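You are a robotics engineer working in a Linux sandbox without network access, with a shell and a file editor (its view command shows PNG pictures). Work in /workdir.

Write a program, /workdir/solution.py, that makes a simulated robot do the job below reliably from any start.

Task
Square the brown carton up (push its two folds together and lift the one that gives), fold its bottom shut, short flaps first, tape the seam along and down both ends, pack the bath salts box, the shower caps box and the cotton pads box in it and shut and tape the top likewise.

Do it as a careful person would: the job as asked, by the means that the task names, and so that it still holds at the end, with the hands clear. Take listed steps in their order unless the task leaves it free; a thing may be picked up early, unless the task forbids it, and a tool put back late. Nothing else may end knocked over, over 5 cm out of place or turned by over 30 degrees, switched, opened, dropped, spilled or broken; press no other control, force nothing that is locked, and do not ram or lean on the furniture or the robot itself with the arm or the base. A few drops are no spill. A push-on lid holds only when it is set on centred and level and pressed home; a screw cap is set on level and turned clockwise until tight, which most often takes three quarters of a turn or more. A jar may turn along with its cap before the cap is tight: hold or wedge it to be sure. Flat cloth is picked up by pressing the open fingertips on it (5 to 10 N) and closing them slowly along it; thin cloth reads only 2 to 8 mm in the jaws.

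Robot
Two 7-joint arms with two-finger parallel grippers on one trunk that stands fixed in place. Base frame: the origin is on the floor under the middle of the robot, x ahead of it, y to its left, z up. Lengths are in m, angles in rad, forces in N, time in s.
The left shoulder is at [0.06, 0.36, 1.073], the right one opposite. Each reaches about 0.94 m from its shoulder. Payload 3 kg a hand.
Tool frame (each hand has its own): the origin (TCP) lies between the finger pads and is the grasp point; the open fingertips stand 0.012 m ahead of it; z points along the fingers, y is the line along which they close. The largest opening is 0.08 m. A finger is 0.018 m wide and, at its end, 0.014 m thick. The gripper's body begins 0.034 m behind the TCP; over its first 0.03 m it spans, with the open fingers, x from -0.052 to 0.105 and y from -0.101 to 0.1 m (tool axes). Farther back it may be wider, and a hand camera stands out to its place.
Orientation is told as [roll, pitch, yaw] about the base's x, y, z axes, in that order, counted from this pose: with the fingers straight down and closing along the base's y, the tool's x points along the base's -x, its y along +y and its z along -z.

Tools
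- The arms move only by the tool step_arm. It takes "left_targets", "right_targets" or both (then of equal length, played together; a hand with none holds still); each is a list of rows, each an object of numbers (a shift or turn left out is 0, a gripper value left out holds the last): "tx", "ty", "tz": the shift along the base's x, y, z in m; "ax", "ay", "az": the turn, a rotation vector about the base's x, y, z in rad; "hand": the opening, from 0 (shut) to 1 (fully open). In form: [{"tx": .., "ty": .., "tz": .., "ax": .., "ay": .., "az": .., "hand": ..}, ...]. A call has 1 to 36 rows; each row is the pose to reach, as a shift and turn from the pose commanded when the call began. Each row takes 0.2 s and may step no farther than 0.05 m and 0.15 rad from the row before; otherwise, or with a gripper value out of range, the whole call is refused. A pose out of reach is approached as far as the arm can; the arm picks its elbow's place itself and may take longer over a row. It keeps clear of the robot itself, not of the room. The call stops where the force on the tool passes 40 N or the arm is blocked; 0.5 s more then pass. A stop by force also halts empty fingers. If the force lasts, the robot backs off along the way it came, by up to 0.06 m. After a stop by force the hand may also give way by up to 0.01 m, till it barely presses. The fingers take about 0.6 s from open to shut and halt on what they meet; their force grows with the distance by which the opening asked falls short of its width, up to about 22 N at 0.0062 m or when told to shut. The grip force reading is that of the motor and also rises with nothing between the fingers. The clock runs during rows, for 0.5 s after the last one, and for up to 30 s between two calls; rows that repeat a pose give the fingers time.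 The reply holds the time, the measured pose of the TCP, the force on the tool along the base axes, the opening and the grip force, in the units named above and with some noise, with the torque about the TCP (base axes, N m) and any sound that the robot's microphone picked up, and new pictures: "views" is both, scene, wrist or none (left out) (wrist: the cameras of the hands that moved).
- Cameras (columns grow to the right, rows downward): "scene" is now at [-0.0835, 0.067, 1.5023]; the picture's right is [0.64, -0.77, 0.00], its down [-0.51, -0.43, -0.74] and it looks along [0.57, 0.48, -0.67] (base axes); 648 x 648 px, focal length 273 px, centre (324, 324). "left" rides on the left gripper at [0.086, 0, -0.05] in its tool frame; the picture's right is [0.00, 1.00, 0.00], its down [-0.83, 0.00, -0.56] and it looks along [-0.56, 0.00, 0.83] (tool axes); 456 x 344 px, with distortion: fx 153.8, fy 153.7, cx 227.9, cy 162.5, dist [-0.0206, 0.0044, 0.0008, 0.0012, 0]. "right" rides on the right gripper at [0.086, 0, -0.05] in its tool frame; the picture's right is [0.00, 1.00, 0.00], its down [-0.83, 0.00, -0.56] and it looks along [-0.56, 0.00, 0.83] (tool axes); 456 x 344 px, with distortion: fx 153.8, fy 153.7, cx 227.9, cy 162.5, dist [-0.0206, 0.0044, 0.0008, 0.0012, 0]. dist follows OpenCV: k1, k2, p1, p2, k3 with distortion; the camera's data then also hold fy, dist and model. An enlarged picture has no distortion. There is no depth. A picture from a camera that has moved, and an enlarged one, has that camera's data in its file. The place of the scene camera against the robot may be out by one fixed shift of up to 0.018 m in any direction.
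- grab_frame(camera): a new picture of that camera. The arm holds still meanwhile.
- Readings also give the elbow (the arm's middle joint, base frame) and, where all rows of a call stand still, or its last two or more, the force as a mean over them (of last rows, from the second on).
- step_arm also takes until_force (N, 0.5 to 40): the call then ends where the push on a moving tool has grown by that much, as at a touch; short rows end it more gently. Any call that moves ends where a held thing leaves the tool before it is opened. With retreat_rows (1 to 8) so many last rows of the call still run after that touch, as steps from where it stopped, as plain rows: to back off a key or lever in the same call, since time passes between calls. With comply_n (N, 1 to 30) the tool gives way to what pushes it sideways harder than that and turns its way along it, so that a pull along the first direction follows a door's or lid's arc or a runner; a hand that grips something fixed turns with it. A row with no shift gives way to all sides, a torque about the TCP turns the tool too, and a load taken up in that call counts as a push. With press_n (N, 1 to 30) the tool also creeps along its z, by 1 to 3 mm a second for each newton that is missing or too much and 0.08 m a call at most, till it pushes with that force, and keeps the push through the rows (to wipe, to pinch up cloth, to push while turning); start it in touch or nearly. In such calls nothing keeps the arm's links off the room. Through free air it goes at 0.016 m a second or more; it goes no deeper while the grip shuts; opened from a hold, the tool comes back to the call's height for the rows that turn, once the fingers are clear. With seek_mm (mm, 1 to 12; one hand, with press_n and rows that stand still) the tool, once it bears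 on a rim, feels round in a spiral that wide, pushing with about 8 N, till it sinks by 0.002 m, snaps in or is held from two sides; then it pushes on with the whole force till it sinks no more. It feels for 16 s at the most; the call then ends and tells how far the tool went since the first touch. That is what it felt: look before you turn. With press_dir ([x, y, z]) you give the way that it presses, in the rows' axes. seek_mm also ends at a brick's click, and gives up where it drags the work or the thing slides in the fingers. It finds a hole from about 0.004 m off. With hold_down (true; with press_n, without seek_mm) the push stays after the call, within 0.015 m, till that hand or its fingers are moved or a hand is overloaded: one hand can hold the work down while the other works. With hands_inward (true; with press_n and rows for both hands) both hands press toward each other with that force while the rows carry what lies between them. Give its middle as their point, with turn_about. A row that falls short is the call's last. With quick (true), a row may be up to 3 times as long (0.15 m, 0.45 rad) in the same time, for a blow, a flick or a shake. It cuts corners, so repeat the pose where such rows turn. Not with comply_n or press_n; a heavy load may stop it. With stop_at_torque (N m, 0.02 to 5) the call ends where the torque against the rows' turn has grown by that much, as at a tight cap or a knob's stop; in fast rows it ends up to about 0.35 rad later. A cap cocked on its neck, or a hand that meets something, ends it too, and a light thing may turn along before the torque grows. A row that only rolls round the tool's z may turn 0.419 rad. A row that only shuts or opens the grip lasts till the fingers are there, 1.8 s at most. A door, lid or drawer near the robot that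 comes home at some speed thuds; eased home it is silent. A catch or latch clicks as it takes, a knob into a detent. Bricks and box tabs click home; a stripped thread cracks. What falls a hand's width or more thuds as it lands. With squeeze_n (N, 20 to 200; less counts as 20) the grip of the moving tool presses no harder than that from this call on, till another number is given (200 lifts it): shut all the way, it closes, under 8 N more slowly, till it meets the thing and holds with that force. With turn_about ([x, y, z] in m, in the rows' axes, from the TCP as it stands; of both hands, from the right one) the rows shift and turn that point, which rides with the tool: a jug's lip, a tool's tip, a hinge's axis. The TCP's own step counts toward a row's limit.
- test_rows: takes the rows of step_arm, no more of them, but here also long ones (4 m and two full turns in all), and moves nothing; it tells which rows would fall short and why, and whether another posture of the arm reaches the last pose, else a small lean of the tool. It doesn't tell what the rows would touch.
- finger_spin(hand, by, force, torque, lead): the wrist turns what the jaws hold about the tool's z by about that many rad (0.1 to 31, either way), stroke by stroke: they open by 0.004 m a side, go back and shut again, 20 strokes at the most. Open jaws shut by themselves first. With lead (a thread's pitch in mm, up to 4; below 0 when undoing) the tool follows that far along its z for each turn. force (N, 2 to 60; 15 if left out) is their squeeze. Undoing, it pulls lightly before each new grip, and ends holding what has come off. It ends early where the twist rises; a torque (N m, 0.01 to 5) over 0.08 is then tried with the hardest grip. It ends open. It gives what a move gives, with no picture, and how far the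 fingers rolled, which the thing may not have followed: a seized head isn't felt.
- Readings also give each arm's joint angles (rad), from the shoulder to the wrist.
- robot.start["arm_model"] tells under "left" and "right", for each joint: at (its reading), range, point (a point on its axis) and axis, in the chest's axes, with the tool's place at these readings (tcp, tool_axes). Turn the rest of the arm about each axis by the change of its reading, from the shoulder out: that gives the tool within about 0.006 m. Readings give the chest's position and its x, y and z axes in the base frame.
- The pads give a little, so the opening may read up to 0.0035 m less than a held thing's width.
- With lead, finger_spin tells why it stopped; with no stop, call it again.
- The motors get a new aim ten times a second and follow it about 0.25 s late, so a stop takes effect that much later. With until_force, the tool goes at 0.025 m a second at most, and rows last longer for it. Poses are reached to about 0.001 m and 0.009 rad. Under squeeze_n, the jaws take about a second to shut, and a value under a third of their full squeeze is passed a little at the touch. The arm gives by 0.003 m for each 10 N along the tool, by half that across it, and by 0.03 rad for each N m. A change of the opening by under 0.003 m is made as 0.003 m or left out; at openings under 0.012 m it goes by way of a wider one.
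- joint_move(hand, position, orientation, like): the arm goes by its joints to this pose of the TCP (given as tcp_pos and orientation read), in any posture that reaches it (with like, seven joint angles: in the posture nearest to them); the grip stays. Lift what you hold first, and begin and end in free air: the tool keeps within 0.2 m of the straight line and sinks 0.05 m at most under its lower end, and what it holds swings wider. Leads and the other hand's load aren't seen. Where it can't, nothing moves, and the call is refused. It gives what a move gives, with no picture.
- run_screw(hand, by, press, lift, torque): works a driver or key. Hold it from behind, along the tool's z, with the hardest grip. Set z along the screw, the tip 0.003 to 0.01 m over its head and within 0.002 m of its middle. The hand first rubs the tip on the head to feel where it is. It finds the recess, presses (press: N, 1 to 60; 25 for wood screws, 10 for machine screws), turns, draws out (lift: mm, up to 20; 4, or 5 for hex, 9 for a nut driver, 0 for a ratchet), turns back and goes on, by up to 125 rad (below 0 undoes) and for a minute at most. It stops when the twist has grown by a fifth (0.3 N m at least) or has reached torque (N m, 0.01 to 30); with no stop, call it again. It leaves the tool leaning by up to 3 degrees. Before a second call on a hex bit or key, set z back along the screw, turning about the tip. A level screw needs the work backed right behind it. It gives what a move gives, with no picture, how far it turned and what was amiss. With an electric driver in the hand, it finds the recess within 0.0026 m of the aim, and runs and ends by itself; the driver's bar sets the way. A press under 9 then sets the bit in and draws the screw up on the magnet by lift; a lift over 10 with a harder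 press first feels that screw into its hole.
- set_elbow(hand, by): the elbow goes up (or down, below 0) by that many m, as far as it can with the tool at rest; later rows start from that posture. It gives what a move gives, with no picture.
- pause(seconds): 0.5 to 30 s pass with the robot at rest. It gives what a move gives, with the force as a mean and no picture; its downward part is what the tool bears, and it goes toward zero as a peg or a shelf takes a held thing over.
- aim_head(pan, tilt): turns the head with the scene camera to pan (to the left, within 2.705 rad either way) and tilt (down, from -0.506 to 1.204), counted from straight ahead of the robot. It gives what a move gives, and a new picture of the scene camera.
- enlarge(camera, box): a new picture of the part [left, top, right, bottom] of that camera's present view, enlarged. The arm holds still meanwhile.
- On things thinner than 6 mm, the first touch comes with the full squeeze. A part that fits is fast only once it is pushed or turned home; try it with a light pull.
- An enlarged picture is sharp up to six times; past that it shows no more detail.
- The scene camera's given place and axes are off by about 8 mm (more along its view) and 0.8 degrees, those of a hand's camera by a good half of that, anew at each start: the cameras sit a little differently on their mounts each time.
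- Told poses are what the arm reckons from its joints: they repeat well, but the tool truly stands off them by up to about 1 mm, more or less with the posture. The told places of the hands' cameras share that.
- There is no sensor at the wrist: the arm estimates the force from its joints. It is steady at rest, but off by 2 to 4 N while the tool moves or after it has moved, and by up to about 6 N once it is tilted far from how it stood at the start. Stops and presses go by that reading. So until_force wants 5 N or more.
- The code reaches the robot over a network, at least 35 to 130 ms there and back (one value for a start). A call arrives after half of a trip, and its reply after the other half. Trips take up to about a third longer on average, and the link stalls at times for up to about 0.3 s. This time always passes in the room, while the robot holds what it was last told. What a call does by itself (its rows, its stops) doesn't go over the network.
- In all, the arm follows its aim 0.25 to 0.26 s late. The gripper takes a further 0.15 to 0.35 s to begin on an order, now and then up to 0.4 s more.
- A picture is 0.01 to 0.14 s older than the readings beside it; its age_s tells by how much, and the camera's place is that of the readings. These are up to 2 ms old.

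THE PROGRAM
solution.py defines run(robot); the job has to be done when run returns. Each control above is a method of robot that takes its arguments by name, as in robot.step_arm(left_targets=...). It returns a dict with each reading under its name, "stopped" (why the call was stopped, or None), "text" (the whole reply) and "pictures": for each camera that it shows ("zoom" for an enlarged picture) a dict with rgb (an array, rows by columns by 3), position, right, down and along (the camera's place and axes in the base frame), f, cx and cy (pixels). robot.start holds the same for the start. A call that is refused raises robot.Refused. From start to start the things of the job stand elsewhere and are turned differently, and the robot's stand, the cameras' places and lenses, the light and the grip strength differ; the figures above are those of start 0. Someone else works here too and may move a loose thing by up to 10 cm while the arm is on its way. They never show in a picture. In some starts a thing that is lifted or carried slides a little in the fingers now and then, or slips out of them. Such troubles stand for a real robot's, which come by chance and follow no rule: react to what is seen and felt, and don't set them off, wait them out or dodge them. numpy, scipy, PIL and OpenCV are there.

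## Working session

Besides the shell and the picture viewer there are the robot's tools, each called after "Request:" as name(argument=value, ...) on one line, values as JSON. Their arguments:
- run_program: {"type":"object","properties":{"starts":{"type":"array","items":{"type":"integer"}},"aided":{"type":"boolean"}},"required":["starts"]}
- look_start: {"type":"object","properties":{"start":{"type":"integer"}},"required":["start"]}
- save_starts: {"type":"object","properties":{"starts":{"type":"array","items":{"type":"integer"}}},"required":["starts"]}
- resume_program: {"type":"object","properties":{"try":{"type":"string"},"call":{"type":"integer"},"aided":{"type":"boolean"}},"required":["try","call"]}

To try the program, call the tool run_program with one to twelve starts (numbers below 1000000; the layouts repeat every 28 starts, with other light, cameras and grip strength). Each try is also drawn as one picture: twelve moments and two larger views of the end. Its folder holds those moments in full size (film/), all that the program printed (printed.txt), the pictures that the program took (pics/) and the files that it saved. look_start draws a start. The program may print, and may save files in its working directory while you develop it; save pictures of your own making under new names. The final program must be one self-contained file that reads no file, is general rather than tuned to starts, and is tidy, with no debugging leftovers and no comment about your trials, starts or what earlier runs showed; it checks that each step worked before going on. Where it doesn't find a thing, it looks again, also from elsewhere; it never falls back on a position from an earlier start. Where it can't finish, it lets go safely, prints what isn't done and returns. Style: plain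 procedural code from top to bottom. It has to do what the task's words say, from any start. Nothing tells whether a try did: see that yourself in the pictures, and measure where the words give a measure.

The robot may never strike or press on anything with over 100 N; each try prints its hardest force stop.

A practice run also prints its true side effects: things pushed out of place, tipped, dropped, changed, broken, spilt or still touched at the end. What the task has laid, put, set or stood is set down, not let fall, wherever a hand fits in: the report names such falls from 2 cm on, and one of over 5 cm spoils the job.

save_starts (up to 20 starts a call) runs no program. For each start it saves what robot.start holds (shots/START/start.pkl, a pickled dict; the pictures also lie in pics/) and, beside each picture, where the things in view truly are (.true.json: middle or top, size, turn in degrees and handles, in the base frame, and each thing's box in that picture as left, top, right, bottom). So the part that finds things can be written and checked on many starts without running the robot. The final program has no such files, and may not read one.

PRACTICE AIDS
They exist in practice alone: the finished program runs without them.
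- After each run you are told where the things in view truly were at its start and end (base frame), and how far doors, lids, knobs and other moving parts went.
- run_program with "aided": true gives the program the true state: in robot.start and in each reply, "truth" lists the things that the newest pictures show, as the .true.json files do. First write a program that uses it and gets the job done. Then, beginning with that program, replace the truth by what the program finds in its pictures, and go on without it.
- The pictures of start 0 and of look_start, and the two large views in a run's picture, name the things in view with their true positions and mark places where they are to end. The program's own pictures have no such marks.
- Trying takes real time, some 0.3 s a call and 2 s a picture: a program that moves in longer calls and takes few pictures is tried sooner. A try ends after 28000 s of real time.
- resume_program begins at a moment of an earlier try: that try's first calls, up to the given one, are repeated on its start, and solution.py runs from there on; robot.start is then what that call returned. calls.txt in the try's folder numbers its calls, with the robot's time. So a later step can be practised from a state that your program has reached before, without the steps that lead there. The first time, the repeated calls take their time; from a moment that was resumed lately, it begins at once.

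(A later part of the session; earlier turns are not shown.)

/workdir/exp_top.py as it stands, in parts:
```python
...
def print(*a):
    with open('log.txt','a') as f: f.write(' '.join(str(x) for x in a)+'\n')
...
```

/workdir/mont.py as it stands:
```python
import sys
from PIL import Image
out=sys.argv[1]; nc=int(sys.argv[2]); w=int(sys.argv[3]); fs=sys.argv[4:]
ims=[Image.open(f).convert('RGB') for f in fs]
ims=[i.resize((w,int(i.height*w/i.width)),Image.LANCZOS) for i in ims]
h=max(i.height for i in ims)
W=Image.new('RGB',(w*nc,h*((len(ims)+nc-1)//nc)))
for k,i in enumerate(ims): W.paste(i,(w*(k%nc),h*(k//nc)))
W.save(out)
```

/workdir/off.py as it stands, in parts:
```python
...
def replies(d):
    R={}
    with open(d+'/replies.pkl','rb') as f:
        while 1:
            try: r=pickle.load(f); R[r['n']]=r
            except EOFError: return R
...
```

```bash
cd /workdir && cat src/d_carton.py src/f_pack.py src/z_run.py; cat dev.py mk.sh
```

```text
# ---------------------------------------------------------------- setting the carton up

def at_fixed_fold(angle, push):
    """The left hand on the table against the fold that stays down; it leans away as the wall rises."""
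    lean = np.interp(angle, (30, 84), (0, 35))
    height = 0.0025 + 2 * FINGER * sin(lean)
    wall = max(0.0, height - CARD - CARD * cos(angle)) * cos(angle) / sin(angle) - CARD * sin(angle)
    return job.carton @ tips(wall + push - LONG / 2, 0, height, 0, lean) @ shift(FINGER)


def at_rising_fold(angle, push, press=0.0):
    """The open right hand with one fingertip's edge in the fold that gives and the other on the top panel."""
    fold = shift(LONG / 2 + SHORT * cos(angle) - push, 0, CARD + SHORT * sin(angle) - press)
    return job.carton @ fold @ turn(Y, np.interp(angle, (20, 60), (9, 3))) @ tips(-JAWS / 2, 0, 0, 90)


def open_blank(flat):
    """Push the two folds together, lift the one that gives and fold it well past square."""
    def hands(angle, push, press=0.0):
        return at_fixed_fold(angle, push), at_rising_fold(angle, push, press)

    def squeeze():
        return (force("right") - force("left")) @ job.carton[:3, 0] / 2

    move_both([[raised(pose, height) for pose in hands(flat, -0.012)] for height in (0.15, 0.06)], jaws=1)
    set_jaws("left", 0.4)
    if move_both([hands(flat, -0.012)], step=0.005, until_force=8):
        return False
    take_bearings(SIDE)
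    move_both([hands(flat, -0.012), hands(flat, 0.014)], step=0.004)
    if squeeze() < 12:
        return False
    lifting = [hands(*stage) for stage in ((flat, 0.014), (7, 0.013), (12, 0.011), (20, 0.007), (30, 0.004), (40, 0.003))]
    move_both(lifting, step=0.006)
    if squeeze() > 14:                      # it has risen as one stiff board
        move_both([*lifting[::-1], hands(flat, -0.012)], step=0.008)
        return False
    move_both([hands(angle, 0.003, press) for angle, press in ((50, 0.001), (60, 0.002), (72, 0.003), (84, 0.011))],
              step=0.008)
    # From here on the right hand presses the carton on the table, and the left makes way for the wall.
    move(at_fixed_fold(84, -0.015), at_rising_fold(96, 0.001, 0.011), step=0.008)
    move([raised(at_fixed_fold(84, -out), up) for out, up in ((0.025, 0.05), (0.07, 0.1), (0.2, 0.2))])
    move(right=[at_rising_fold(angle, 0, press) for angle, press in np.linspace((103, 0.008), (131, 0.002), 5)], step=0.008)
    call("pause", seconds=10)
    move(right=[at_rising_fold(angle, 0, -lift) for angle, lift in ((115, 0.002), (100, 0.006), (80, 0.03))], step=0.015)
    return True


def square_up():
    """Open the carton so far that it springs back to square."""
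    for flat in (2.1, 1.7, 2.6, 2.1):
        opened = open_blank(flat)
        stand_aside()
        if not opened:
            centre_blank()
            continue
        job.carton, (job.opened,) = find_tube(job.carton, 85)
        if abs(job.opened - 90) < 12:
            return
    raise Trouble("the carton does not stay square")


def clamp(middle, half, roll, droop=0):
    """Both hands pointing at each other, their fingertips `half` to either side of a pose."""
    return [middle @ shift(y=side * half) @ turn(Y, roll) @ tips(0, 0, 0, 90 * side, droop - 90) for side in (1, -1)]


def stand_up():
    """Take the carton between both hands and tip it onto its open top flaps."""
    above_middle, half = 0.042, LONG / 2 - 0.003
    height = SHORT / 2 + CARD + above_middle
    start = job.carton @ level(height * cos(job.opened), 0, height, 90)
    end = job.spot @ shift(above_middle, 0, BLANK[1] / 2)
    move_both([clamp(raised(start, 0.12), 0.2, -90), clamp(raised(start, 0.06), 0.135, -90)], jaws=0.35)
    move_both([clamp(start, 0.125, -90)], step=0.02)
    move_both([clamp(start, half, -90)], step=0.006)
    way = []
    for angle in range(0, 91, 15):
        middle = between(start, end, angle / 90)
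        middle[2, 3] = job.table + 0.015 + height * cos(angle) + BLANK[1] / 2 * sin(angle)
        way.append(clamp(middle, half, angle - 90))
    move_both(way, step=0.02, swing=0.1)
    move_both([clamp(end, half, 0)], step=0.005, until_force=8)
    move_both([clamp(end, 0.125, 0), clamp(raised(end, 0.04), 0.2, 0)], step=0.02)
    stand_aside()
    job.carton = find_carton(crosswise(), "bottom")[0]


# ---------------------------------------------------------------- folding flaps

def turning_hand():
    return nearer_hand(job.spot[:3, 3])


def crosswise():
    """The carton's pose with one end toward each hand."""
    return job.spot @ turn(Z, -90 * SIDE[turning_hand()])


def lengthwise():
    """The carton's pose with its seam running away, turned so that the taping arm reaches both ends."""
    def awkward(yaw):
        far, near = stretch("right", apply(job.spot @ turn(Z, yaw), [(0.16, -0.21, 0), (-0.29, -0.21, 0)]))
        return max(0, far - 0.765) + max(0, 0.29 - near), abs(yaw)

    return job.spot @ turn(Z, min(range(-25, 26), key=awkward))


def swivel(end, goal):
    """Take an upright long flap and slide the carton round by it."""
    hand = turning_hand()
    grasp = tips(0, -SIDE[hand] * (SHORT + CARD) / 2, RIM[end] + 0.043)
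    move_one(hand, [raised(job.carton @ grasp, height) for height in (0.1, 0.04)], jaws=0.6)
    if move_one(hand, job.carton @ grasp, step=0.005, until_force=8):
        raise Trouble("the long flap does not stand upright")
    set_jaws(hand, 0, squeeze_n=200)
    move_one(hand, [between(job.carton, goal, part) @ grasp for part in np.linspace(0, 1, 7)], swing=0.1)
    set_jaws(hand, 0.5)
    move_one(hand, raised(goal @ grasp, 0.08))
    stand_aside([hand])


def fold_short_flaps(end):
    """Fold both short flaps in at once, past flat, and hold them until their creases have set."""
    if abs(wrap(heading(job.carton) - heading(crosswise()))) > 20:
        swivel(end, crosswise())
        job.carton = find_carton(crosswise(), end)[0]
    side = SIDE[turning_hand()]
    hinges = job.carton @ level(0, 0, RIM[end] - CARD, 90 * side)

    def hands(out, left, right):
        return hinges @ tips(0, out, left), hinges @ tips(0, -out, right)

    move_both([hands(0.22, 0.1, 0.1), hands(0.18, 0.05, 0.05)], jaws=1)
    way = [hands(out, z, z) for out, z in ((0.15, 0.05), (0.125, 0.045), (0.122, 0.02), (0.122, 0.002))]
    if end == "bottom":
        way += [hands(0.122, -0.036, -0.036), hands(0.128, -0.04, -0.04)]
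    else:
        way += [hands(0.122, *(-0.016, -0.006)[::side])]    # the boxes leave less room
    move_both(way, step=0.01)
    call("pause", seconds=10)
    move_both([way[-2], hands(0.122, 0.1, 0.1)], step=0.02)
    stand_aside()
    job.carton, short, _ = find_carton(job.carton, end, short=70)
    return min(short) > 30


def at_long_flap(end, hand, angle, lean, radius=None):
    """A hand with its fingertips on the outside of its long flap, which leans inward by an angle."""
    side = SIDE[hand]
    radius = radius or np.interp(angle, (30, 80), (0.045, 0.034))
    gap = CARD / 2 + FINGER * abs(cos(angle + lean))
    out = (SHORT + CARD) / 2 - radius * sin(angle) + gap * cos(angle)
    return job.carton @ tips(0, side * out, RIM[end] + radius * cos(angle) + gap * sin(angle), -90 * side, lean)


def outward(hand, pose, out, up):
    return shift(*job.carton[:3, 1] * SIDE[hand] * out) @ raised(pose, up)


def reach_long_flaps(end, hands, angle, lean):
    ready = {hand: at_long_flap(end, hand, angle, lean) for hand in hands}
    move(**{hand: [outward(hand, pose, 0.05, 0.07), pose] for hand, pose in ready.items()}, jaws=1)


def push_long_flaps(end, hands, leans):
    """Push long flaps down flat. Tells whether they went there without jamming on the short ones."""
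    def ways(angles):
        return {hand: [at_long_flap(end, hand, angle, np.interp(angle, (0, 55), leans)) for angle in angles]
                for hand in hands}

    if move(**ways(range(8, 53, 11)), step=0.005, until_force=25):
        return False
    move(**ways(range(63, 97, 11)), step=0.006)
    return True


def fold_long_flaps(end):
    """Fold the long flaps over the short ones. At the top these spring up, so a hand holds them down."""
    swivel(end, lengthwise())
    job.carton = find_carton(lengthwise(), end, short=70)[0]
    if end == "bottom":
        reach_long_flaps(end, SIDE, -20, 15)
        flat = push_long_flaps(end, SIDE, (15, 30))
    else:
        over, on = (job.carton @ tips(x, 0.035, RIM[end] + z, -90) for x, z in ((0.006, 0.051), (-0.002, -0.012)))
        reach_long_flaps(end, ["right"], -25, 20)
        move([raised(over, 0.07), over], jaws=1)
        move(on, step=0.01)
        flat = push_long_flaps(end, ["right"], (20, 45))
        move(raised(on, 0.11))
        reach_long_flaps(end, ["left"], -25, 20)
        flat = flat and push_long_flaps(end, ["left"], (20, 45))
    if flat:
        call("pause", seconds=6)
    move(**{hand: outward(hand, job.aim[hand], 0.06, 0.1) for hand in SIDE}, step=0.02)
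    stand_aside()
    job.carton, _, long = find_carton(job.carton, end, short=80, long=50 if flat else 10)
    return flat and min(long) > 25


def shut(end):
    for _ in range(3):
        if fold_short_flaps(end) and fold_long_flaps(end):
            return
    raise Trouble("the flaps do not stay folded")


# ---------------------------------------------------------------- packing

def turn_over():
    """Take the carton by its long walls, roll it end over end and set it down on its bottom."""
    half, droop = SHORT / 2 - 0.003, 12
    start, aloft, end = raised(job.carton, 0.102), raised(lengthwise(), 0.16), raised(lengthwise(), 0.066)
    move_both([clamp(raised(start, 0.12), 0.16, -180, -droop), clamp(raised(start, 0.03), 0.095, -180, -droop)], jaws=1)
    move_both([clamp(start, 0.09, -180, -droop), clamp(start, half, -180, -droop)], step=0.006)
    move_both([clamp(aloft, half, roll, droop * cos(roll)) for roll in range(-180, 1, 15)], step=0.015)
    move_both([clamp(raised(end, 0.03), half, 0, droop)], step=0.015)
    move_both([clamp(end, half, 0, droop)], step=0.004, until_force=8)
    move_both([clamp(raised(end, 0.005), 0.09, 0, droop), clamp(raised(end, 0.14), 0.14, 0, droop)], step=0.02)
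    stand_aside()
    job.carton = find_carton(lengthwise(), "top")[0]


def spread_long_flaps():
    """Bend the top's long flaps outward, where the hand can press them down as it reaches in."""
    def hands(out, z):
        return [job.carton @ tips(0, side * out, RIM["top"] + z, -90 * side, 25) for side in (1, -1)]

    move_both([hands(0.09, 0.13), hands(0.06, 0.1)], jaws=1)
    move_both([hands(0.046, 0.075), hands(0.046, 0.055)], step=0.02)
    move_both([hands(0.072 + 0.055 * sin(angle) - 0.01 * cos(angle), 0.055 * cos(angle) + 0.006 * sin(angle))
               for angle in range(0, 91, 10)], step=0.012)
    call("pause", seconds=1)
    move_both([hands(0.13, 0.1)], step=0.02)
    stand_aside()


def put_in(name, yaw, depth, height):
    """Set a box into the far (yaw 0) or near (yaw -180) end, the fingertips going down to a height."""
    for _ in range(6):
        job.carton = find_carton(job.carton, "top", long=-45)[0]
        job.boxes[name] = find_box(name, job.boxes[name])
        beside = job.carton @ tips(0, 0.2, 0.22, yaw / 2)
        inside = job.carton @ turn(Z, yaw) @ tips(0.041, 0, height)
        with suppress(Slipped):
            if pick_box(name, depth, 0.01):
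                lifted = raised(job.aim["left"], job.table + 0.22 - job.aim["left"][2, 3])
                move([lifted, beside, raised(inside, 0.22 - height)], step=0.03)
                move(raised(inside, 0.05), step=0.015)
                move(inside, step=0.006)
        if np.all(np.abs((inverse(job.carton) @ measured("left"))[:2, 3]) < (0.06, 0.035)):
            set_jaws("left", (BOXES[name][1] + 0.012) / JAWS)
            move(raised(inside, 0.15), step=0.02)
            move(beside)
            del job.boxes[name]
        stand_aside(["left"])
        if name not in job.boxes:
            return
    raise Trouble(f"the {name} cannot be put in")


def pack():
    spread_long_flaps()
    put_in("bath salts box", 0, 0.011, 0.056)
    put_in("shower caps box", 0, 0.016, 0.076)
    put_in("cotton pads box", -180, 0.014, 0.056)
    job.carton = find_carton(job.carton, "top", long=-45)[0]

    def hands(angle):
        return [at_long_flap("top", hand, angle, max(15, 8 - angle), 0.047) for hand in SIDE]

    move_both([[outward(hand, pose, 0.06, 0.06) for hand, pose in zip(SIDE, hands(-62))], hands(-62)], jaws=1)
    move_both([hands(angle) for angle in range(-50, 15, 16)], step=0.012)
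    move_both([hands(-35)], step=0.02)
    stand_aside()
    job.carton = find_carton(job.carton, "top")[0]


STEPS = [
    ("calibrate the scene camera", calibrate_camera),
    ("feel the table", feel_table),
    ("choose a work spot", choose_spot),
    ("move the boxes aside", make_room),
    ("bring the tape gun within reach", fetch_gun),
    ("slide the flat carton to the spot", centre_blank),
    ("square the carton up", square_up),
    ("stand it bottom up", stand_up),
    ("fold the bottom shut", shut, "bottom"),
    ("tape the bottom", tape, "bottom"),
    ("turn the carton over", turn_over),
    ("pack the three boxes", pack),
    ("fold the top shut", shut, "top"),
    ("tape the top", tape, "top"),
    ("leave the tape gun where it was", return_gun),
]


def begin(robot):
    vars(job).clear()
    job.robot, job.reading, job.heard = robot, robot.start, ""
    job.aim = {hand: measured(hand) for hand in SIDE}
    job.camera_error = np.zeros(6)
    job.table = 0.74                        # a common table height, good until it has been felt
    job.gun_home = None


def let_go():
    """Lower what the hands still carry until it stands, open them and take them clear."""
    take_bearings(SIDE)
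    clamping = all(abs(job.aim[hand][2, 2]) < 0.3 for hand in SIDE)
    gripping = [hand for hand in SIDE if job.reading[hand + "_finger_force"] > 10 and opening(hand) > 0.015]
    if loaded := list(SIDE) if clamping else gripping:
        height = min(job.aim[hand][2, 3] for hand in loaded) - job.table - (0.06 if clamping else 0.025)
        with suppress(Trouble):
            move(**{hand: raised(job.aim[hand], -height) for hand in loaded}, step=0.005, until_force=8)
    with suppress(Trouble):
        move_both([[job.aim[hand] for hand in SIDE]], jaws=1)
        move_both([[job.aim[hand] @ shift(z=-0.05) for hand in SIDE]], step=0.02)
    with suppress(Trouble):
        clear_view()


def run(robot):
    begin(robot)
    for number, (_, step, *arguments) in enumerate(STEPS):
        try:
            step(*arguments)
        except Trouble as trouble:
            let_go()
            print(f"Given up: {trouble}. Not done: {'; '.join(rest[0] for rest in STEPS[number:])}.")
            return
    print("The carton is packed, and taped at the bottom and the top.")


# ================= dev tail
import pickle, time, traceback
np.set_printoptions(precision=3,suppress=True,linewidth=200)
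DV=SimpleNamespace(n=0,T={},k=0)
def log(*a):
    with open('log.txt','a') as f: f.write(' '.join(str(x) for x in a)+'\n')
def mm(p): return '('+','.join('%d'%round(1000*x) for x in p)+')'
def cstate():
    T=DV.T
    if 'back wall' not in T: return ''
    a=lambda n:'%d'%T[n]['now'] if n in T else '-'
    return 'w%.0f b:%s t:%s'%(T['back wall']['now'],','.join(a(n+' bottom flap') for n in ('left','right','front','back')),','.join(a(n+' top flap') for n in ('left','right','front','back')))
_call=call
def call(control,**kw):
    r=_call(control,**kw); DV.n+=1
    for t in r.get('truth',[]): DV.T[t['name'].replace('brown carton ','')]=t
    known=('time_s','the elbow','left_','right_','chest','head pan','left joints allow','right joints allow','stops so far')
    extra=[l for l in r['text'].split('\n') if l and not l.startswith(known) and 'it has an f' not in l and l!='taken']
    extra=['touch' if 'as much as was asked' in e else e for e in extra]
    if control=='set_elbow': extra=[e for e in extra if 'out of reach' not in e]
    if extra and control!='aim_head': log('   [%d]'%DV.n,' / '.join(e.split('; the commanded pose')[0].replace(' (the readings are from after the stop)','')[:170] for e in extra))
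    if control in('step_arm','pause'):
        import sys; f=sys._getframe(1)
        while f.f_code.co_name in('move','move_both','move_one','set_jaws'): f=f.f_back
        with open('trace.txt','a') as o: o.write('%d %s:%d '%(DV.n,f.f_code.co_name,f.f_lineno)+' '.join('%s%s f%s o%.1f/%.0f'%(h[0].upper(),mm(r[h+'_tcp_pos']),mm(np.array(r[h+'_force'])/1000),r[h+'_opening']*1000,r[h+'_finger_force']) for h in SIDE)+' '+cstate()+'\n')
    with open('replies.pkl','ab') as f: pickle.dump({**{k:v for k,v in job.reading.items() if k!='pictures'},'truth':dict(DV.T),'n':DV.n},f)
    return r
_fit=fit
def fit(picture,signs,shape,guess,spread):
    v,q=_fit(picture,signs,shape,guess,spread); DV.q=q
    im=picture['rgb'].copy(); cs=cv2.findContours(silhouette(picture,shape(*v)),cv2.RETR_LIST,cv2.CHAIN_APPROX_NONE)[0]; cv2.drawContours(im,cs,-1,(255,255,0),1)
    cv2.putText(im,'%d q%.2f'%(DV.n,q),(5,30),0,1,(255,255,255),2); cv2.imwrite('fit_%03d.jpg'%DV.n,im[...,::-1])
    return v,q
_find=find
def find(name,*a,**k):
    out=_find(name,*a,**k); p=out[0]; t=DV.T.get({'carton':'brown carton','tape gun':'red tape gun'}.get(name,name)); e=''
    if t:
        c=np.array(t['centre'])+(.07*np.array([cos(t['yaw']),sin(t['yaw']),0]) if name=='carton' else 0)
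        e='err%s %.1f z%.1f'%(mm(p[:2,3]-c[:2]),wrap(heading(p)-t['yaw'],180),1000*(job.table-t['foot_top_z'][0]))+(' tilt%d'%t['tilt'] if t['tilt'] else '')
    log(DV.n,name[:6],mm(p[:2,3]),'%.0f q%.2f'%(heading(p),DV.q),e); return out
_fit_carton=fit_carton
def fit_carton(shape,near,angles,spreads):
    p,v=_fit_carton(shape,near,angles,spreads); T=DV.T; e=''
    if 'back wall' in T:
        c=np.array(T['brown carton']['centre'])
        if len(v)>1: c=(c+T['back wall']['centre'])/2
        x=T['back bottom flap']['axis']; e='err%s %.1f'%(mm(p[:2,3]-c[:2]),wrap(heading(p)-np.degrees(np.arctan2(x[1],x[0])),180))
    log(DV.n,'CARTON',mm(p[:2,3]),'%.0f q%.2f'%(heading(p),DV.q),v.round(),e,cstate()); return p,v
_sit=seam_is_taped
def seam_is_taped(e):
    r=_sit(e); log('tape',r,'held',mm(np.concatenate(change(inverse(GUN_GRASP),job.held)))); return r
def run(robot):
    if 'left_tcp_pos' not in robot.start: robot.start.update(robot.pause(seconds=.5))
    begin(robot)
    if STATE: s=pickle.loads(__import__('zlib').decompress(bytes.fromhex(STATE))); DV.n=s.pop('n'); vars(job).update(s); job.overview['rgb']=np.zeros((648,648,3),np.uint8)
    try:
        for i,(name,step,*args) in list(enumerate(STEPS))[FIRST:LAST+1]:
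            log('== %d %s @%d t%.0f'%(i,name,DV.n,job.reading['time_s'])); step(*args)
            s={k:v for k,v in vars(job).items() if k not in('robot','reading')}; s['n']=DV.n; s['overview']={k:v for k,v in job.overview.items() if k!='rgb'}
            if 'inside' in s: s['inside']=s['inside'].astype(np.float16)
            pickle.dump(s,open('state%d.pkl'%(i+1),'wb'))
            if step is choose_spot: log('spot',mm(job.spot[:3,3]),'%.0f'%heading(job.spot),'cam',mm(job.camera_error),'tint',job.table_tint)
        log('== END @%d t%.0f'%(DV.n,job.reading['time_s']),cstate())
    except Exception as e:
        log('FAIL @%d'%DV.n,repr(e)[:200],[(f.name,f.lineno) for f in traceback.extract_tb(e.__traceback__)][1:],cstate(),job.reading['left_joint angles'],job.reading['right_joint angles'])
        look_at(np.array([.64,0,.85]),.45)
#!/bin/bash
# mk.sh final | mk.sh LAST [FIRST trydir]
cd /workdir; cat src/*.py > solution.py
[ "$1" = final ] && exit
python3 - "$@" <<'P'
import sys,pickle
a=sys.argv[1:]; st=''
if len(a)>1:
    b=open(f'runs/{a[2]}/state{a[1]}.pkl','rb').read(); st=__import__('zlib').compress(b).hex(); print('resume',a[2],'call',pickle.loads(b)['n'])
open('solution.py','a').write(open('dev.py').read()+f'FIRST,LAST={a[1] if st else 0},{a[0]}\nSTATE="{st}"\n')
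P
```

```bash
cd /workdir && ls runs | tail -12; ls runs/058_start11 | head -80; tail -30 runs/058_start11/log.txt; tail -15 runs/058_start11/trace.txt; cat runs/058_start11/printed.txt | tail -20
```

```text
056_start16
056_start17
056_start20
057_start0
058_start1
058_start11
058_start21
058_start22
058_start24
058_start25
058_start42
058_start5
calls.txt
film
film.png
fit_024.jpg
fit_029.jpg
fit_032.jpg
fit_034.jpg
fit_036.jpg
fit_038.jpg
fit_040.jpg
fit_049.jpg
fit_051.jpg
fit_052.jpg
fit_054.jpg
fit_064.jpg
fit_065.jpg
fit_066.jpg
fit_075.jpg
fit_076.jpg
fit_078.jpg
fit_080.jpg
fit_089.jpg
fit_090.jpg
fit_092.jpg
fit_093.jpg
fit_095.jpg
fit_102.jpg
fit_108.jpg
fit_122.jpg
fit_132.jpg
fit_138.jpg
fit_147.jpg
fit_155.jpg
fit_156.jpg
fit_158.jpg
fit_168.jpg
fit_199.jpg
fit_210.jpg
fit_217.jpg
fit_218.jpg
fit_220.jpg
fit_232.jpg
fit_233.jpg
fit_235.jpg
fit_247.jpg
fit_248.jpg
fit_250.jpg
fit_256.jpg
fit_257.jpg
fit_259.jpg
fit_271.jpg
fit_277.jpg
fit_285.jpg
fit_291.jpg
fit_299.jpg
fit_313.jpg
fit_314.jpg
fit_316.jpg
fit_327.jpg
fit_328.jpg
fit_330.jpg
fit_334.jpg
log.txt
pics
printed.txt
replies.pkl
solution.py
state1.pkl
state10.pkl
state11.pkl
state12.pkl
state13.pkl
state2.pkl
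state3.pkl
state4.pkl
state5.pkl
state6.pkl
state7.pkl
state8.pkl
state9.pkl
tape True held (-3,0,2,0,7,0)
== 10 turn the carton over @200 t396
   [206] touch
210 CARTON (630,-89) 3 q0.98 [-2.  3.  6.  1.  2.] err(3,-1) -0.3 w91 b:93,92,90,90 t:0,0,1,0
== 11 pack the three boxes @210 t425
217 CARTON (629,-89) 3 q0.98 [ -1.   2.  -0. -45. -46.] err(2,0) 0.3 w91 b:93,92,90,90 t:0,0,-46,-47
218 bath s (677,216) -7 q0.62 err(3,1) 0.8 z-0.1
220 bath s (677,216) -7 q0.62 err(3,1) 1.2 z-0.1
232 CARTON (629,-89) 3 q0.90 [ -1.   2.  -0. -45. -46.] err(2,0) 0.3 w91 b:92,90,90,90 t:0,0,-46,-47
233 shower (570,249) 173 q0.61 err(2,3) 0.7 z-0.1
235 shower (570,249) 172 q0.60 err(2,3) 0.5 z-0.1
247 CARTON (629,-89) 3 q0.86 [ -1.   2.  -0. -45. -46.] err(2,0) 0.3 w91 b:92,90,90,90 t:0,0,-46,-47
248 cotton (786,196) 172 q0.80 err(2,1) 0.2 z-0.1
250 cotton (785,196) 172 q0.80 err(1,1) 0.5 z-0.1
256 CARTON (629,-89) 3 q0.85 [ -1.   2.  -0. -45. -46.] err(2,0) 0.2 w91 b:92,90,90,90 t:0,0,-46,-47
257 cotton (715,206) 172 q0.80 err(1,1) 0.5 z-0.1
259 cotton (715,205) 171 q0.79 err(1,0) 0.1 z-0.1
271 CARTON (629,-89) 3 q0.85 [ -1.   2.  -0. -45. -46.] err(2,0) 0.3 w91 b:90,90,90,90 t:0,0,-46,-47
277 CARTON (630,-90) 2 q0.83 [-2.  3.  9. -5. -5.] err(2,-1) -0.4 w91 b:90,90,90,90 t:0,0,-3,-5
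== 12 fold the top shut @277 t560
285 CARTON (626,-92) 82 q0.95 [-0.  1.  1.  0. -2.] err(3,-1) -0.0 w91 b:90,90,90,90 t:0,0,-3,-5
291 CARTON (626,-96) 82 q0.96 [-0. 70. 73. -6. -2.] err(3,0) 0.5 w91 b:90,90,90,90 t:69,54,-3,-5
299 CARTON (625,-88) 4 q0.83 [-2. 79. 76. -5. -5.] err(1,-1) -0.4 w91 b:89,89,90,90 t:69,54,-3,-6
313 CARTON (625,-88) 3 q0.90 [-2. 80. 80. 49. 52.] err(1,0) -0.5 w91 b:89,89,90,90 t:87,87,48,51
== 13 tape the top @313 t655
314 tape g (586,-713) 13 q0.96 err(-1,1) -0.2 z-0.1
316 tape g (586,-713) 13 q0.97 err(-1,1) -0.3 z-0.1
   [324] heard: thud / stopped in row 33 (right hand): the held thing left the tool
327 CARTON (625,-88) 3 q0.90 [-1. 94. 94. 48. 52.] err(1,0) -0.7 w91 b:89,89,90,90 t:87,87,48,51
FAIL @334 Trouble('the tape gun is not to be seen') [('tape', 1139), ('pick_gun', 1043), ('fetch_gun', 1026), ('find_gun', 422), ('find', 1313), ('find', 403)] w91 b:89,89,90,90 t:87,87,48,51 [-2.782, 0.641, 2.567, 2.34, -0.337, 1.37, -0.045] [-0.093, -0.532, -0.222, 2.346, -0.115, 1.321, -0.255]
309 fold_long_flaps:952 L(622,-44,860) f(1,-3,8) o79.9/0 R(628,-132,859) f(2,-1,6) o79.9/0 w91 b:89,89,90,90 t:89,89,87,89
310 fold_long_flaps:953 L(618,18,956) f(-1,-1,2) o79.9/0 R(631,-194,956) f(2,0,0) o79.9/0 w91 b:89,89,90,90 t:87,87,48,51
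311 withdraw:243 L(548,307,1096) f(0,2,-3) o79.9/0 R(442,-446,1096) f(1,0,-1) o79.9/0 w91 b:89,89,90,90 t:87,87,48,51
315 take_handle:973 L(548,307,1096) f(0,1,-2) o79.9/0 R(534,-794,909) f(-1,-2,-1) o48.1/0 w91 b:89,89,90,90 t:87,87,48,51
317 take_handle:978 L(548,307,1096) f(1,1,0) o79.9/0 R(557,-735,819) f(0,2,-1) o48.1/0 w91 b:89,89,90,90 t:87,87,48,51
318 take_handle:979 L(548,307,1096) f(1,1,0) o79.9/0 R(557,-736,769) f(1,0,0) o48.1/0 w91 b:89,89,90,90 t:87,87,48,51
319 take_handle:980 L(548,307,1096) f(1,1,0) o79.9/0 R(557,-736,770) f(1,0,0) o31.8/0 w91 b:89,89,90,90 t:87,87,48,51
320 take_handle:981 L(548,307,1096) f(1,1,0) o79.9/0 R(567,-734,769) f(0,1,0) o31.8/0 w91 b:89,89,90,90 t:87,87,48,51
321 take_handle:982 L(548,307,1096) f(1,1,0) o79.9/0 R(567,-734,769) f(1,1,0) o22.2/10 w91 b:89,89,90,90 t:87,87,48,51
322 take_handle:983 L(548,307,1096) f(1,1,0) o79.9/0 R(567,-734,769) f(0,0,0) o21.8/41 w91 b:89,89,90,90 t:87,87,48,51
323 lay_strip:1101 L(549,307,1096) f(1,1,0) o79.9/0 R(567,-734,799) f(0,0,-5) o21.8/40 w91 b:89,89,90,90 t:87,87,48,51
324 lay_strip:1102 L(549,307,1096) f(1,1,1) o79.9/0 R(637,-358,1047) f(3,-1,-2) o0.0/31 w91 b:89,89,90,90 t:87,87,48,51
325 withdraw:243 L(549,307,1096) f(0,1,1) o79.9/0 R(637,-358,1047) f(2,-1,-1) o0.0/31 w91 b:89,89,90,90 t:87,87,48,51
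326 withdraw:243 L(548,307,1096) f(0,1,1) o79.9/0 R(442,-446,1096) f(0,-1,-2) o0.0/30 w91 b:89,89,90,90 t:87,87,48,51
331 withdraw:243 L(429,500,1162) f(0,0,0) o79.9/0 R(430,-500,1163) f(1,-1,-1) o0.0/31 w91 b:89,89,90,90 t:87,87,48,51
```

View /workdir/runs/058_start11/film.png

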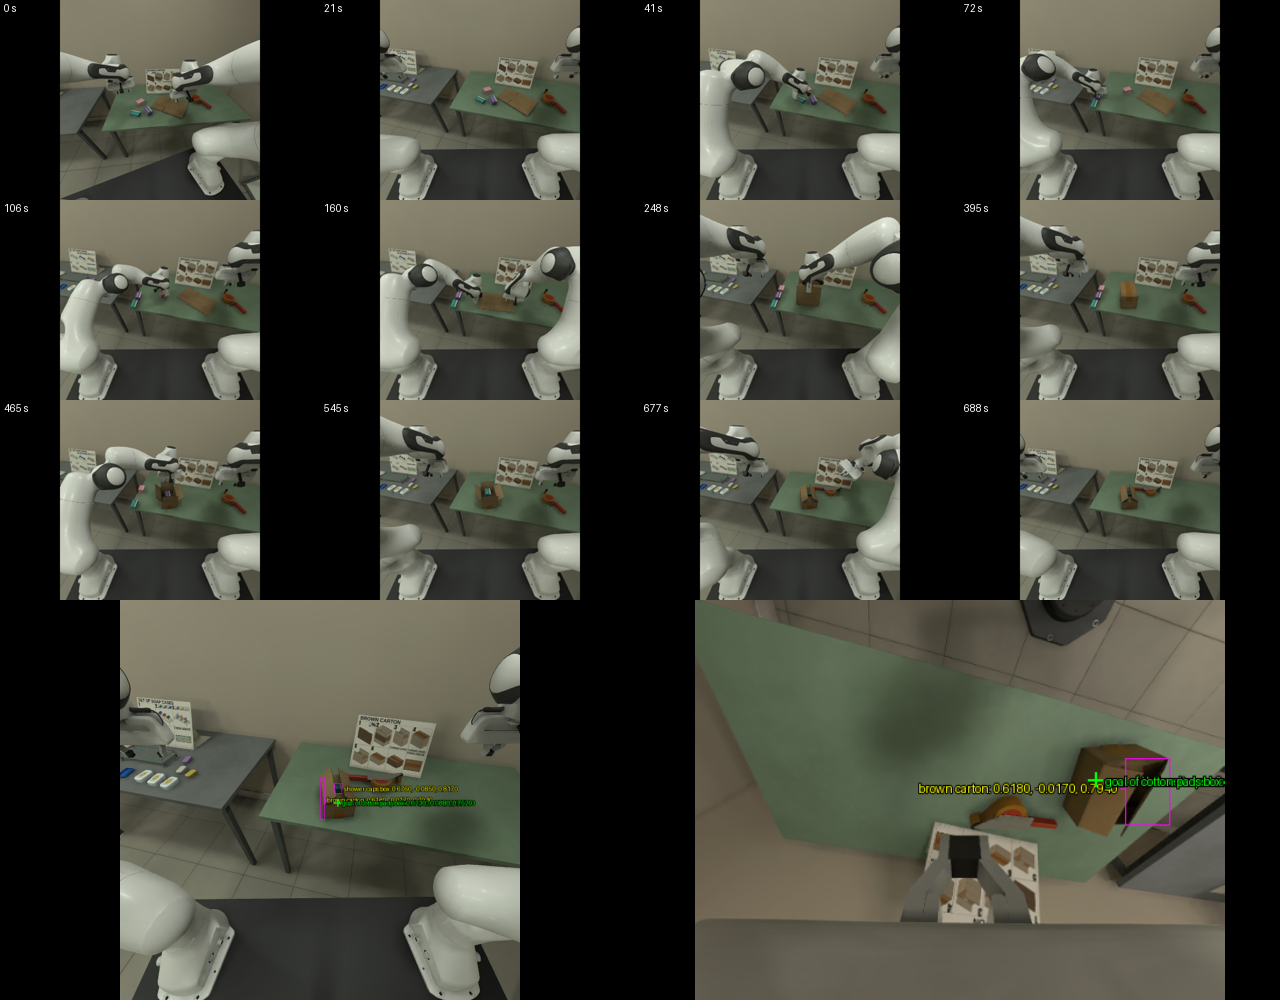

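```bash
cd /workdir && cat off.py && python3 -c "
from off import *
R=replies('058_start11')
print(R[-1]['truth'].get('red tape gun'))
print([k for k in R[-1]['truth']])
"; ls runs/058_start11/pics | tail
```

```text
# offline helpers: tries(), zoom(dir,n), replies(dir), state(dir)
import glob,json,pickle,os,sys,numpy as np,cv2
exec(''.join(open(f).read() for f in sorted(glob.glob('/workdir/src/*.py'))))
def replies(d):
    R={}
    with open(d+'/replies.pkl','rb') as f:
        while 1:
            try: r=pickle.load(f); R[r['n']]=r
            except EOFError: return R
def state(d):
    f=max(glob.glob(d+'/state*.pkl'),key=lambda s:int(s.split('state')[1][:-4])); vars(job).clear(); vars(job).update(pickle.load(open(f,'rb')))
def zoom(d,n):
    ns=[int(l.split()[0]) for l in open(d+'/calls.txt') if l.split()[-1]=='enlarge']
    f=sorted(glob.glob(d+'/pics/*_zoom.png'))[ns.index(n)]; j=json.load(open(f[:-3]+'json'))
    p={k:np.array(j[k],float) for k in('position','right','down','along')}; p.update({k:j[k] for k in('f','cx','cy')}); p['rgb']=cv2.imread(f)[...,::-1].copy()
    return corrected(p,job.camera_error)
374_scene.json
374_scene.png
375_zoom.json
375_zoom.png
378_scene.json
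378_scene.png
379_zoom.json
379_zoom.png
380_zoom.json
380_zoom.pngTraceback (most recent call last):
  File "<string>", line 3, in <module>
    R=replies('058_start11')
  File "/workdir/off.py", line 6, in replies
    with open(d+'/replies.pkl','rb') as f:
         ~~~~^^^^^^^^^^^^^^^^^^^^^^^
FileNotFoundError: [Errno 2] No such file or directory: '058_start11/replies.pkl'
```

```bash
cd /workdir && python3 -c "
from off import *
R=replies('runs/058_start11')
for n in (316,324,327,328,330,334): print(n,R[n]['truth'].get('red tape gun'))
print([k for k in R[334]['truth']])
"; python3 mont.py pics/m.png 3 600 runs/058_start11/pics/375_zoom.png runs/058_start11/pics/380_zoom.png runs/058_start11/fit_316.jpg; ls runs/058_start11/film
```

```text
316 {'name': 'red tape gun', 'centre': [0.587, -0.714, 0.773], 'size': [0.307, 0.125, 0.058], 'yaw': 13.0, 'tilt': 0, 'foot_top_z': [0.744, 0.802], 'handles': [[0.499, -0.752, 0.773]]}
324 {'name': 'red tape gun', 'centre': [0.756, -0.312, 0.773], 'size': [0.307, 0.125, 0.058], 'yaw': -102.0, 'tilt': 180, 'foot_top_z': [0.743, 0.803], 'handles': [[0.793, -0.224, 0.772]]}
327 {'name': 'red tape gun', 'centre': [0.758, -0.31, 0.772], 'size': [0.307, 0.125, 0.058], 'yaw': -102.0, 'tilt': 176, 'foot_top_z': [0.731, 0.812], 'handles': [[0.794, -0.222, 0.765]]}
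328 {'name': 'red tape gun', 'centre': [0.758, -0.31, 0.772], 'size': [0.307, 0.125, 0.058], 'yaw': -102.0, 'tilt': 176, 'foot_top_z': [0.731, 0.812], 'handles': [[0.794, -0.222, 0.765]]}
330 {'name': 'red tape gun', 'centre': [0.758, -0.31, 0.772], 'size': [0.307, 0.125, 0.058], 'yaw': -102.0, 'tilt': 176, 'foot_top_z': [0.731, 0.812], 'handles': [[0.794, -0.222, 0.765]]}
334 {'name': 'red tape gun', 'centre': [0.758, -0.31, 0.772], 'size': [0.307, 0.125, 0.058], 'yaw': -102.0, 'tilt': 176, 'foot_top_z': [0.731, 0.812], 'handles': [[0.794, -0.222, 0.765]]}
['brown carton', 'bath salts box', 'inside', 'shower caps box', 'cotton pads box', 'right bottom flap', 'back bottom flap', 'back wall', 'front bottom flap', 'back top flap', 'left bottom flap', 'left wall', 'front top flap', 'left top flap', 'leaflet', 'red tape gun', 'right wall', 'right top flap']
00_0s.png
01_21s.png
02_41s.png
03_72s.png
04_106s.png
05_160s.png
06_248s.png
07_395s.png
08_465s.png
09_545s.png
10_677s.png
11_688s.png
```

View /workdir/pics/m.png

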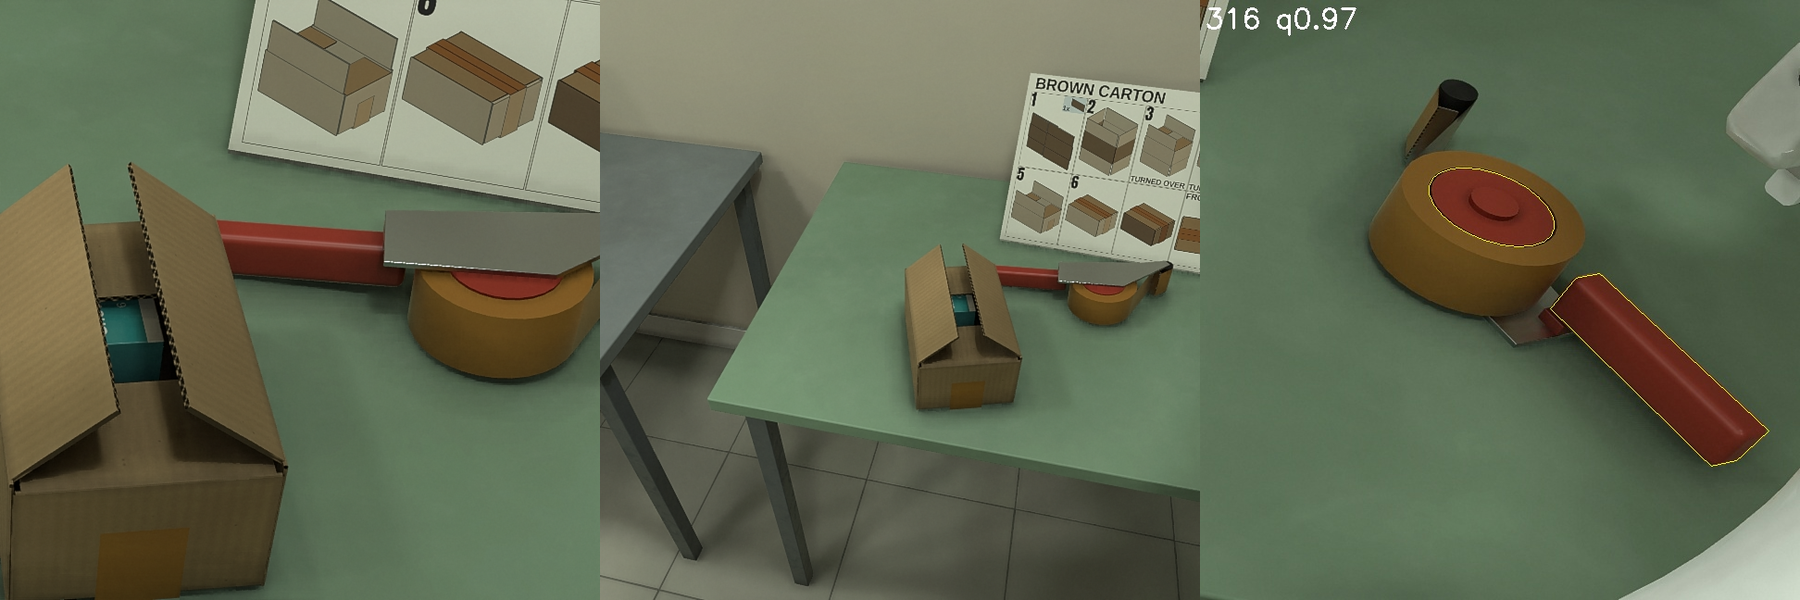

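```bash
cd /workdir && grep -H "left the tool" runs/*/log.txt | cut -c1-170; echo; grep -H "^tape " runs/05*/log.txt | cut -c1-120 | awk '{print $1,$4}' | sed 's/runs\///;s/\/log.txt:tape//' | tr '\n' ' '
```

```text
runs/049_start23/log.txt:   [63] stopped in row 3 (left hand): the held thing left the tool
runs/049_start23/log.txt:FAIL @63 Trouble('stopped in row 3 (left hand): the held thing left the tool; the commanded pose is now the measured one') [('make_room', 644), (
runs/049_start9/log.txt:   [198] stopped in row 1 (left hand): the held thing left the tool
runs/049_start9/log.txt:FAIL @198 Trouble('stopped in row 1 (left hand): the held thing left the tool; the commanded pose is now the measured one') [('pack', 1033), ('put
runs/050_start2/log.txt:   [69] stopped in row 8 (left hand): the held thing left the tool
runs/050_start2/log.txt:   [119] stopped in row 7 (left hand): the held thing left the tool
runs/050_start2/log.txt:   [131] stopped in row 12 (left hand): the held thing left the tool
runs/050_start9/log.txt:   [211] stopped in row 5 (left hand): the held thing left the tool
runs/056_start10/log.txt:   [332] heard: thud / stopped in row 20 (right hand): the held thing left the tool
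runs/056_start13/log.txt:   [185] stopped in row 26 (right hand): the held thing left the tool
runs/056_start20/log.txt:   [61] stopped in row 4 (left hand): the held thing left the tool
runs/058_start11/log.txt:   [324] heard: thud / stopped in row 33 (right hand): the held thing left the tool

050_start23 held 050_start23 held 050_start27 held 050_start6 held 050_start6 held 050_start9 held 050_start9 held 051_start3 held 051_start3 held 051_start7 held 051_start7 held 051_start8 held 051_start8 held 055_start1 (-3,0,2,0,-8,0) 055_start15 (-2,0,3,0,24,0) 055_start15 (-3,0,3,0,20,0) 055_start19 (-2,0,0,0,-14,0) 055_start19 (-3,0,1,0,-17,0) 055_start2 (-2,0,2,0,11,0) 055_start2 (-11,0,22,0,-43,0) 055_start26 (-3,0,1,0,-1,0) 055_start26 (-3,0,1,0,-6,0) 055_start27 (-3,0,5,0,26,0) 055_start27 (-3,0,6,0,33,0) 055_start5 (-2,0,1,0,-10,0) 056_start0 (-2,0,2,0,-8,0) 056_start0 (-1,0,3,0,-3,0) 056_start10 (-3,0,3,0,6,0) 056_start10 (-3,0,3,0,18,0) 056_start12 (-2,0,3,0,10,0) 056_start12 (-2,0,3,0,12,0) 056_start13 (-2,0,3,0,8,0) 056_start13 (-3,0,3,0,8,0) 056_start16 (-1,0,2,0,9,0) 056_start16 (-2,0,2,0,11,0) 056_start17 (-2,0,4,0,30,0) 056_start17 (-1,0,1,0,8,0) 056_start20 (-2,0,3,0,3,0) 056_start20 (-2,0,2,0,20,0) 057_start0 (-2,0,10,0,186,0) 058_start1 (-2,0,2,0,5,0) 058_start1 (-2,0,2,0,3,0) 058_start11 (-3,0,2,0,7,0) 058_start21 (-3,0,3,0,9,0) 058_start21 (-3,0,2,0,16,0) 058_start22 (-2,0,2,0,-5,0) 058_start22 (-2,0,1,0,12,0) 058_start24 (-1,0,4,0,25,0) 058_start24 (-1,0,3,0,20,0) 058_start42 (-2,0,4,0,27,0) 058_start42 (-2,0,3,0,10,0) 058_start5 (-2,0,3,0,-1,0) 058_start5 (-2,0,-1,0,-28,0) 
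```

```bash
cd /workdir && grep -n "tape g\|spot\|reach\|FAIL" runs/058_start25/log.txt | cut -c1-260; tail -8 runs/058_start25/trace.txt | cut -c1-150; cat runs/056_start10/printed.txt | tail -8; cat rep.sh; grep -h "^[0-9]* tape g" runs/05[0-8]*/log.txt -m1 | awk '{print $4,$5}' | sort -u | tr '\n' ';'
```

```text
6:== 2 choose a work spot @30 t36
7:32 tape g (837,-248) 42 q0.96 err(-1,1) 0.4 z-0.7
8:spot (630,0,742) 0 cam (5,-10,-14,9,-4,-7) tint [-0.134 -0.232]
22:== 4 bring the tape gun within reach @66 t74
23:67 tape g (837,-248) 42 q0.96 err(-1,1) 0.3 z-0.7
24:== 5 slide the flat carton to the spot @67 t74
36:119 tape g (837,-248) 42 q0.96 err(-1,1) 0.3 z-0.7
37:121 tape g (837,-248) 42 q0.96 err(-1,1) 0.3 z-0.7
38:   [129] right hand out of reach, approached as far as the arm can: row 13 (row 13: the arm is stretched; short by 0.005 m and 0.035 rad)
39:   [131] right hand out of reach, approached as far as the arm can: row 1 (row 1: the arm is stretched; short by 0.008 m and 0.0 rad)
40:FAIL @131 Trouble('a pose is out of reach') [('tape', 1143), ('put_gun_down', 1061), ('move', 207)] w93 b:93,96,49,50 t:0,0,1,0 [-0.264, -0.349, 0.201, 2.375, 0.075, 1.108, -0.108] [0.126, 1.169, -0.12, 0.461, 0.276, 1.742, -0.398]
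124 take_handle:980 L(500,380,1094) f(0,-1,0) o79.9/0 R(823,-283,768) f(-1,1,1) o31.7/0 w93 b:93,96,49,50 t:0,0,1,0
125 take_handle:981 L(500,380,1094) f(0,-1,-1) o79.9/0 R(830,-276,767) f(-1,0,0) o31.7/0 w93 b:93,96,49,50 t:0,0,1,0
126 take_handle:982 L(500,380,1094) f(0,-1,0) o79.9/0 R(830,-276,767) f(-1,0,0) o22.4/4 w93 b:93,96,49,50 t:0,0,1,0
127 take_handle:983 L(500,380,1094) f(0,-1,0) o79.9/0 R(830,-276,767) f(-3,-1,1) o22.1/23 w93 b:93,96,49,50 t:0,0,1,0
128 lay_strip:1101 L(500,380,1094) f(0,-1,-1) o79.9/0 R(830,-277,797) f(-1,1,-4) o22.1/23 w93 b:93,96,49,50 t:0,0,1,0
129 lay_strip:1102 L(500,380,1094) f(0,0,0) o79.9/0 R(805,-253,954) f(1,0,-3) o22.1/23 w93 b:93,96,49,50 t:0,0,1,0
130 withdraw:243 L(500,380,1094) f(0,0,0) o79.9/0 R(805,-253,955) f(1,0,-3) o22.1/23 w93 b:93,96,49,50 t:0,0,1,0
131 put_gun_down:1061 L(500,380,1094) f(0,0,-1) o79.9/0 R(804,-254,962) f(0,0,-3) o22.1/24 w93 b:93,96,49,50 t:0,0,1,0
#!/bin/bash
# rep.sh NNN : short report of a run
for d in runs/$1_*; do echo "## $d $(grep -h '^spot' $d/log.txt | cut -d' ' -f2,3) rips $(grep -o rip $d/log.txt | wc -l)"; grep -E "^   \[" $d/log.txt | grep -vE "\] (heard: (rip|snap)(, (rip|snap))*|touch)$" | cut -c1-190 | head -6; grep -E "END|FAIL" $d/log.txt | sed -E 's/ \(the readings.*measured one//; s/\[-?[0-9.]+, -?[0-9.]+, .*//' | cut -c1-260; done
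(548,-617) -11;(587,-715) 13;(596,-543) 19;(623,-775) 11;(624,-775) 11;(624,-776) 11;(655,-462) 8;(659,-456) 25;(660,-598) 4;(678,-723) -3;(698,-333) 11;(708,-539) 7;(718,-741) 9;(719,-474) 9;(719,-740) 9;(726,-581) 7;(729,-390) 25;(738,-298) 34;(740,-506) 35;(756,-242) 25;(757,-242) 24;(757,-378) -0;(758,-242) 24;(761,-448) 25;(762,-511) 34;(776,-740) -3;(827,-186) 17;(837,-248) 42;(850,-336) 15;(854,-272) 20;(869,-590) -3;(869,-591) -3;(870,-590) -3;(943,190) 48;(943,191) 48;
```

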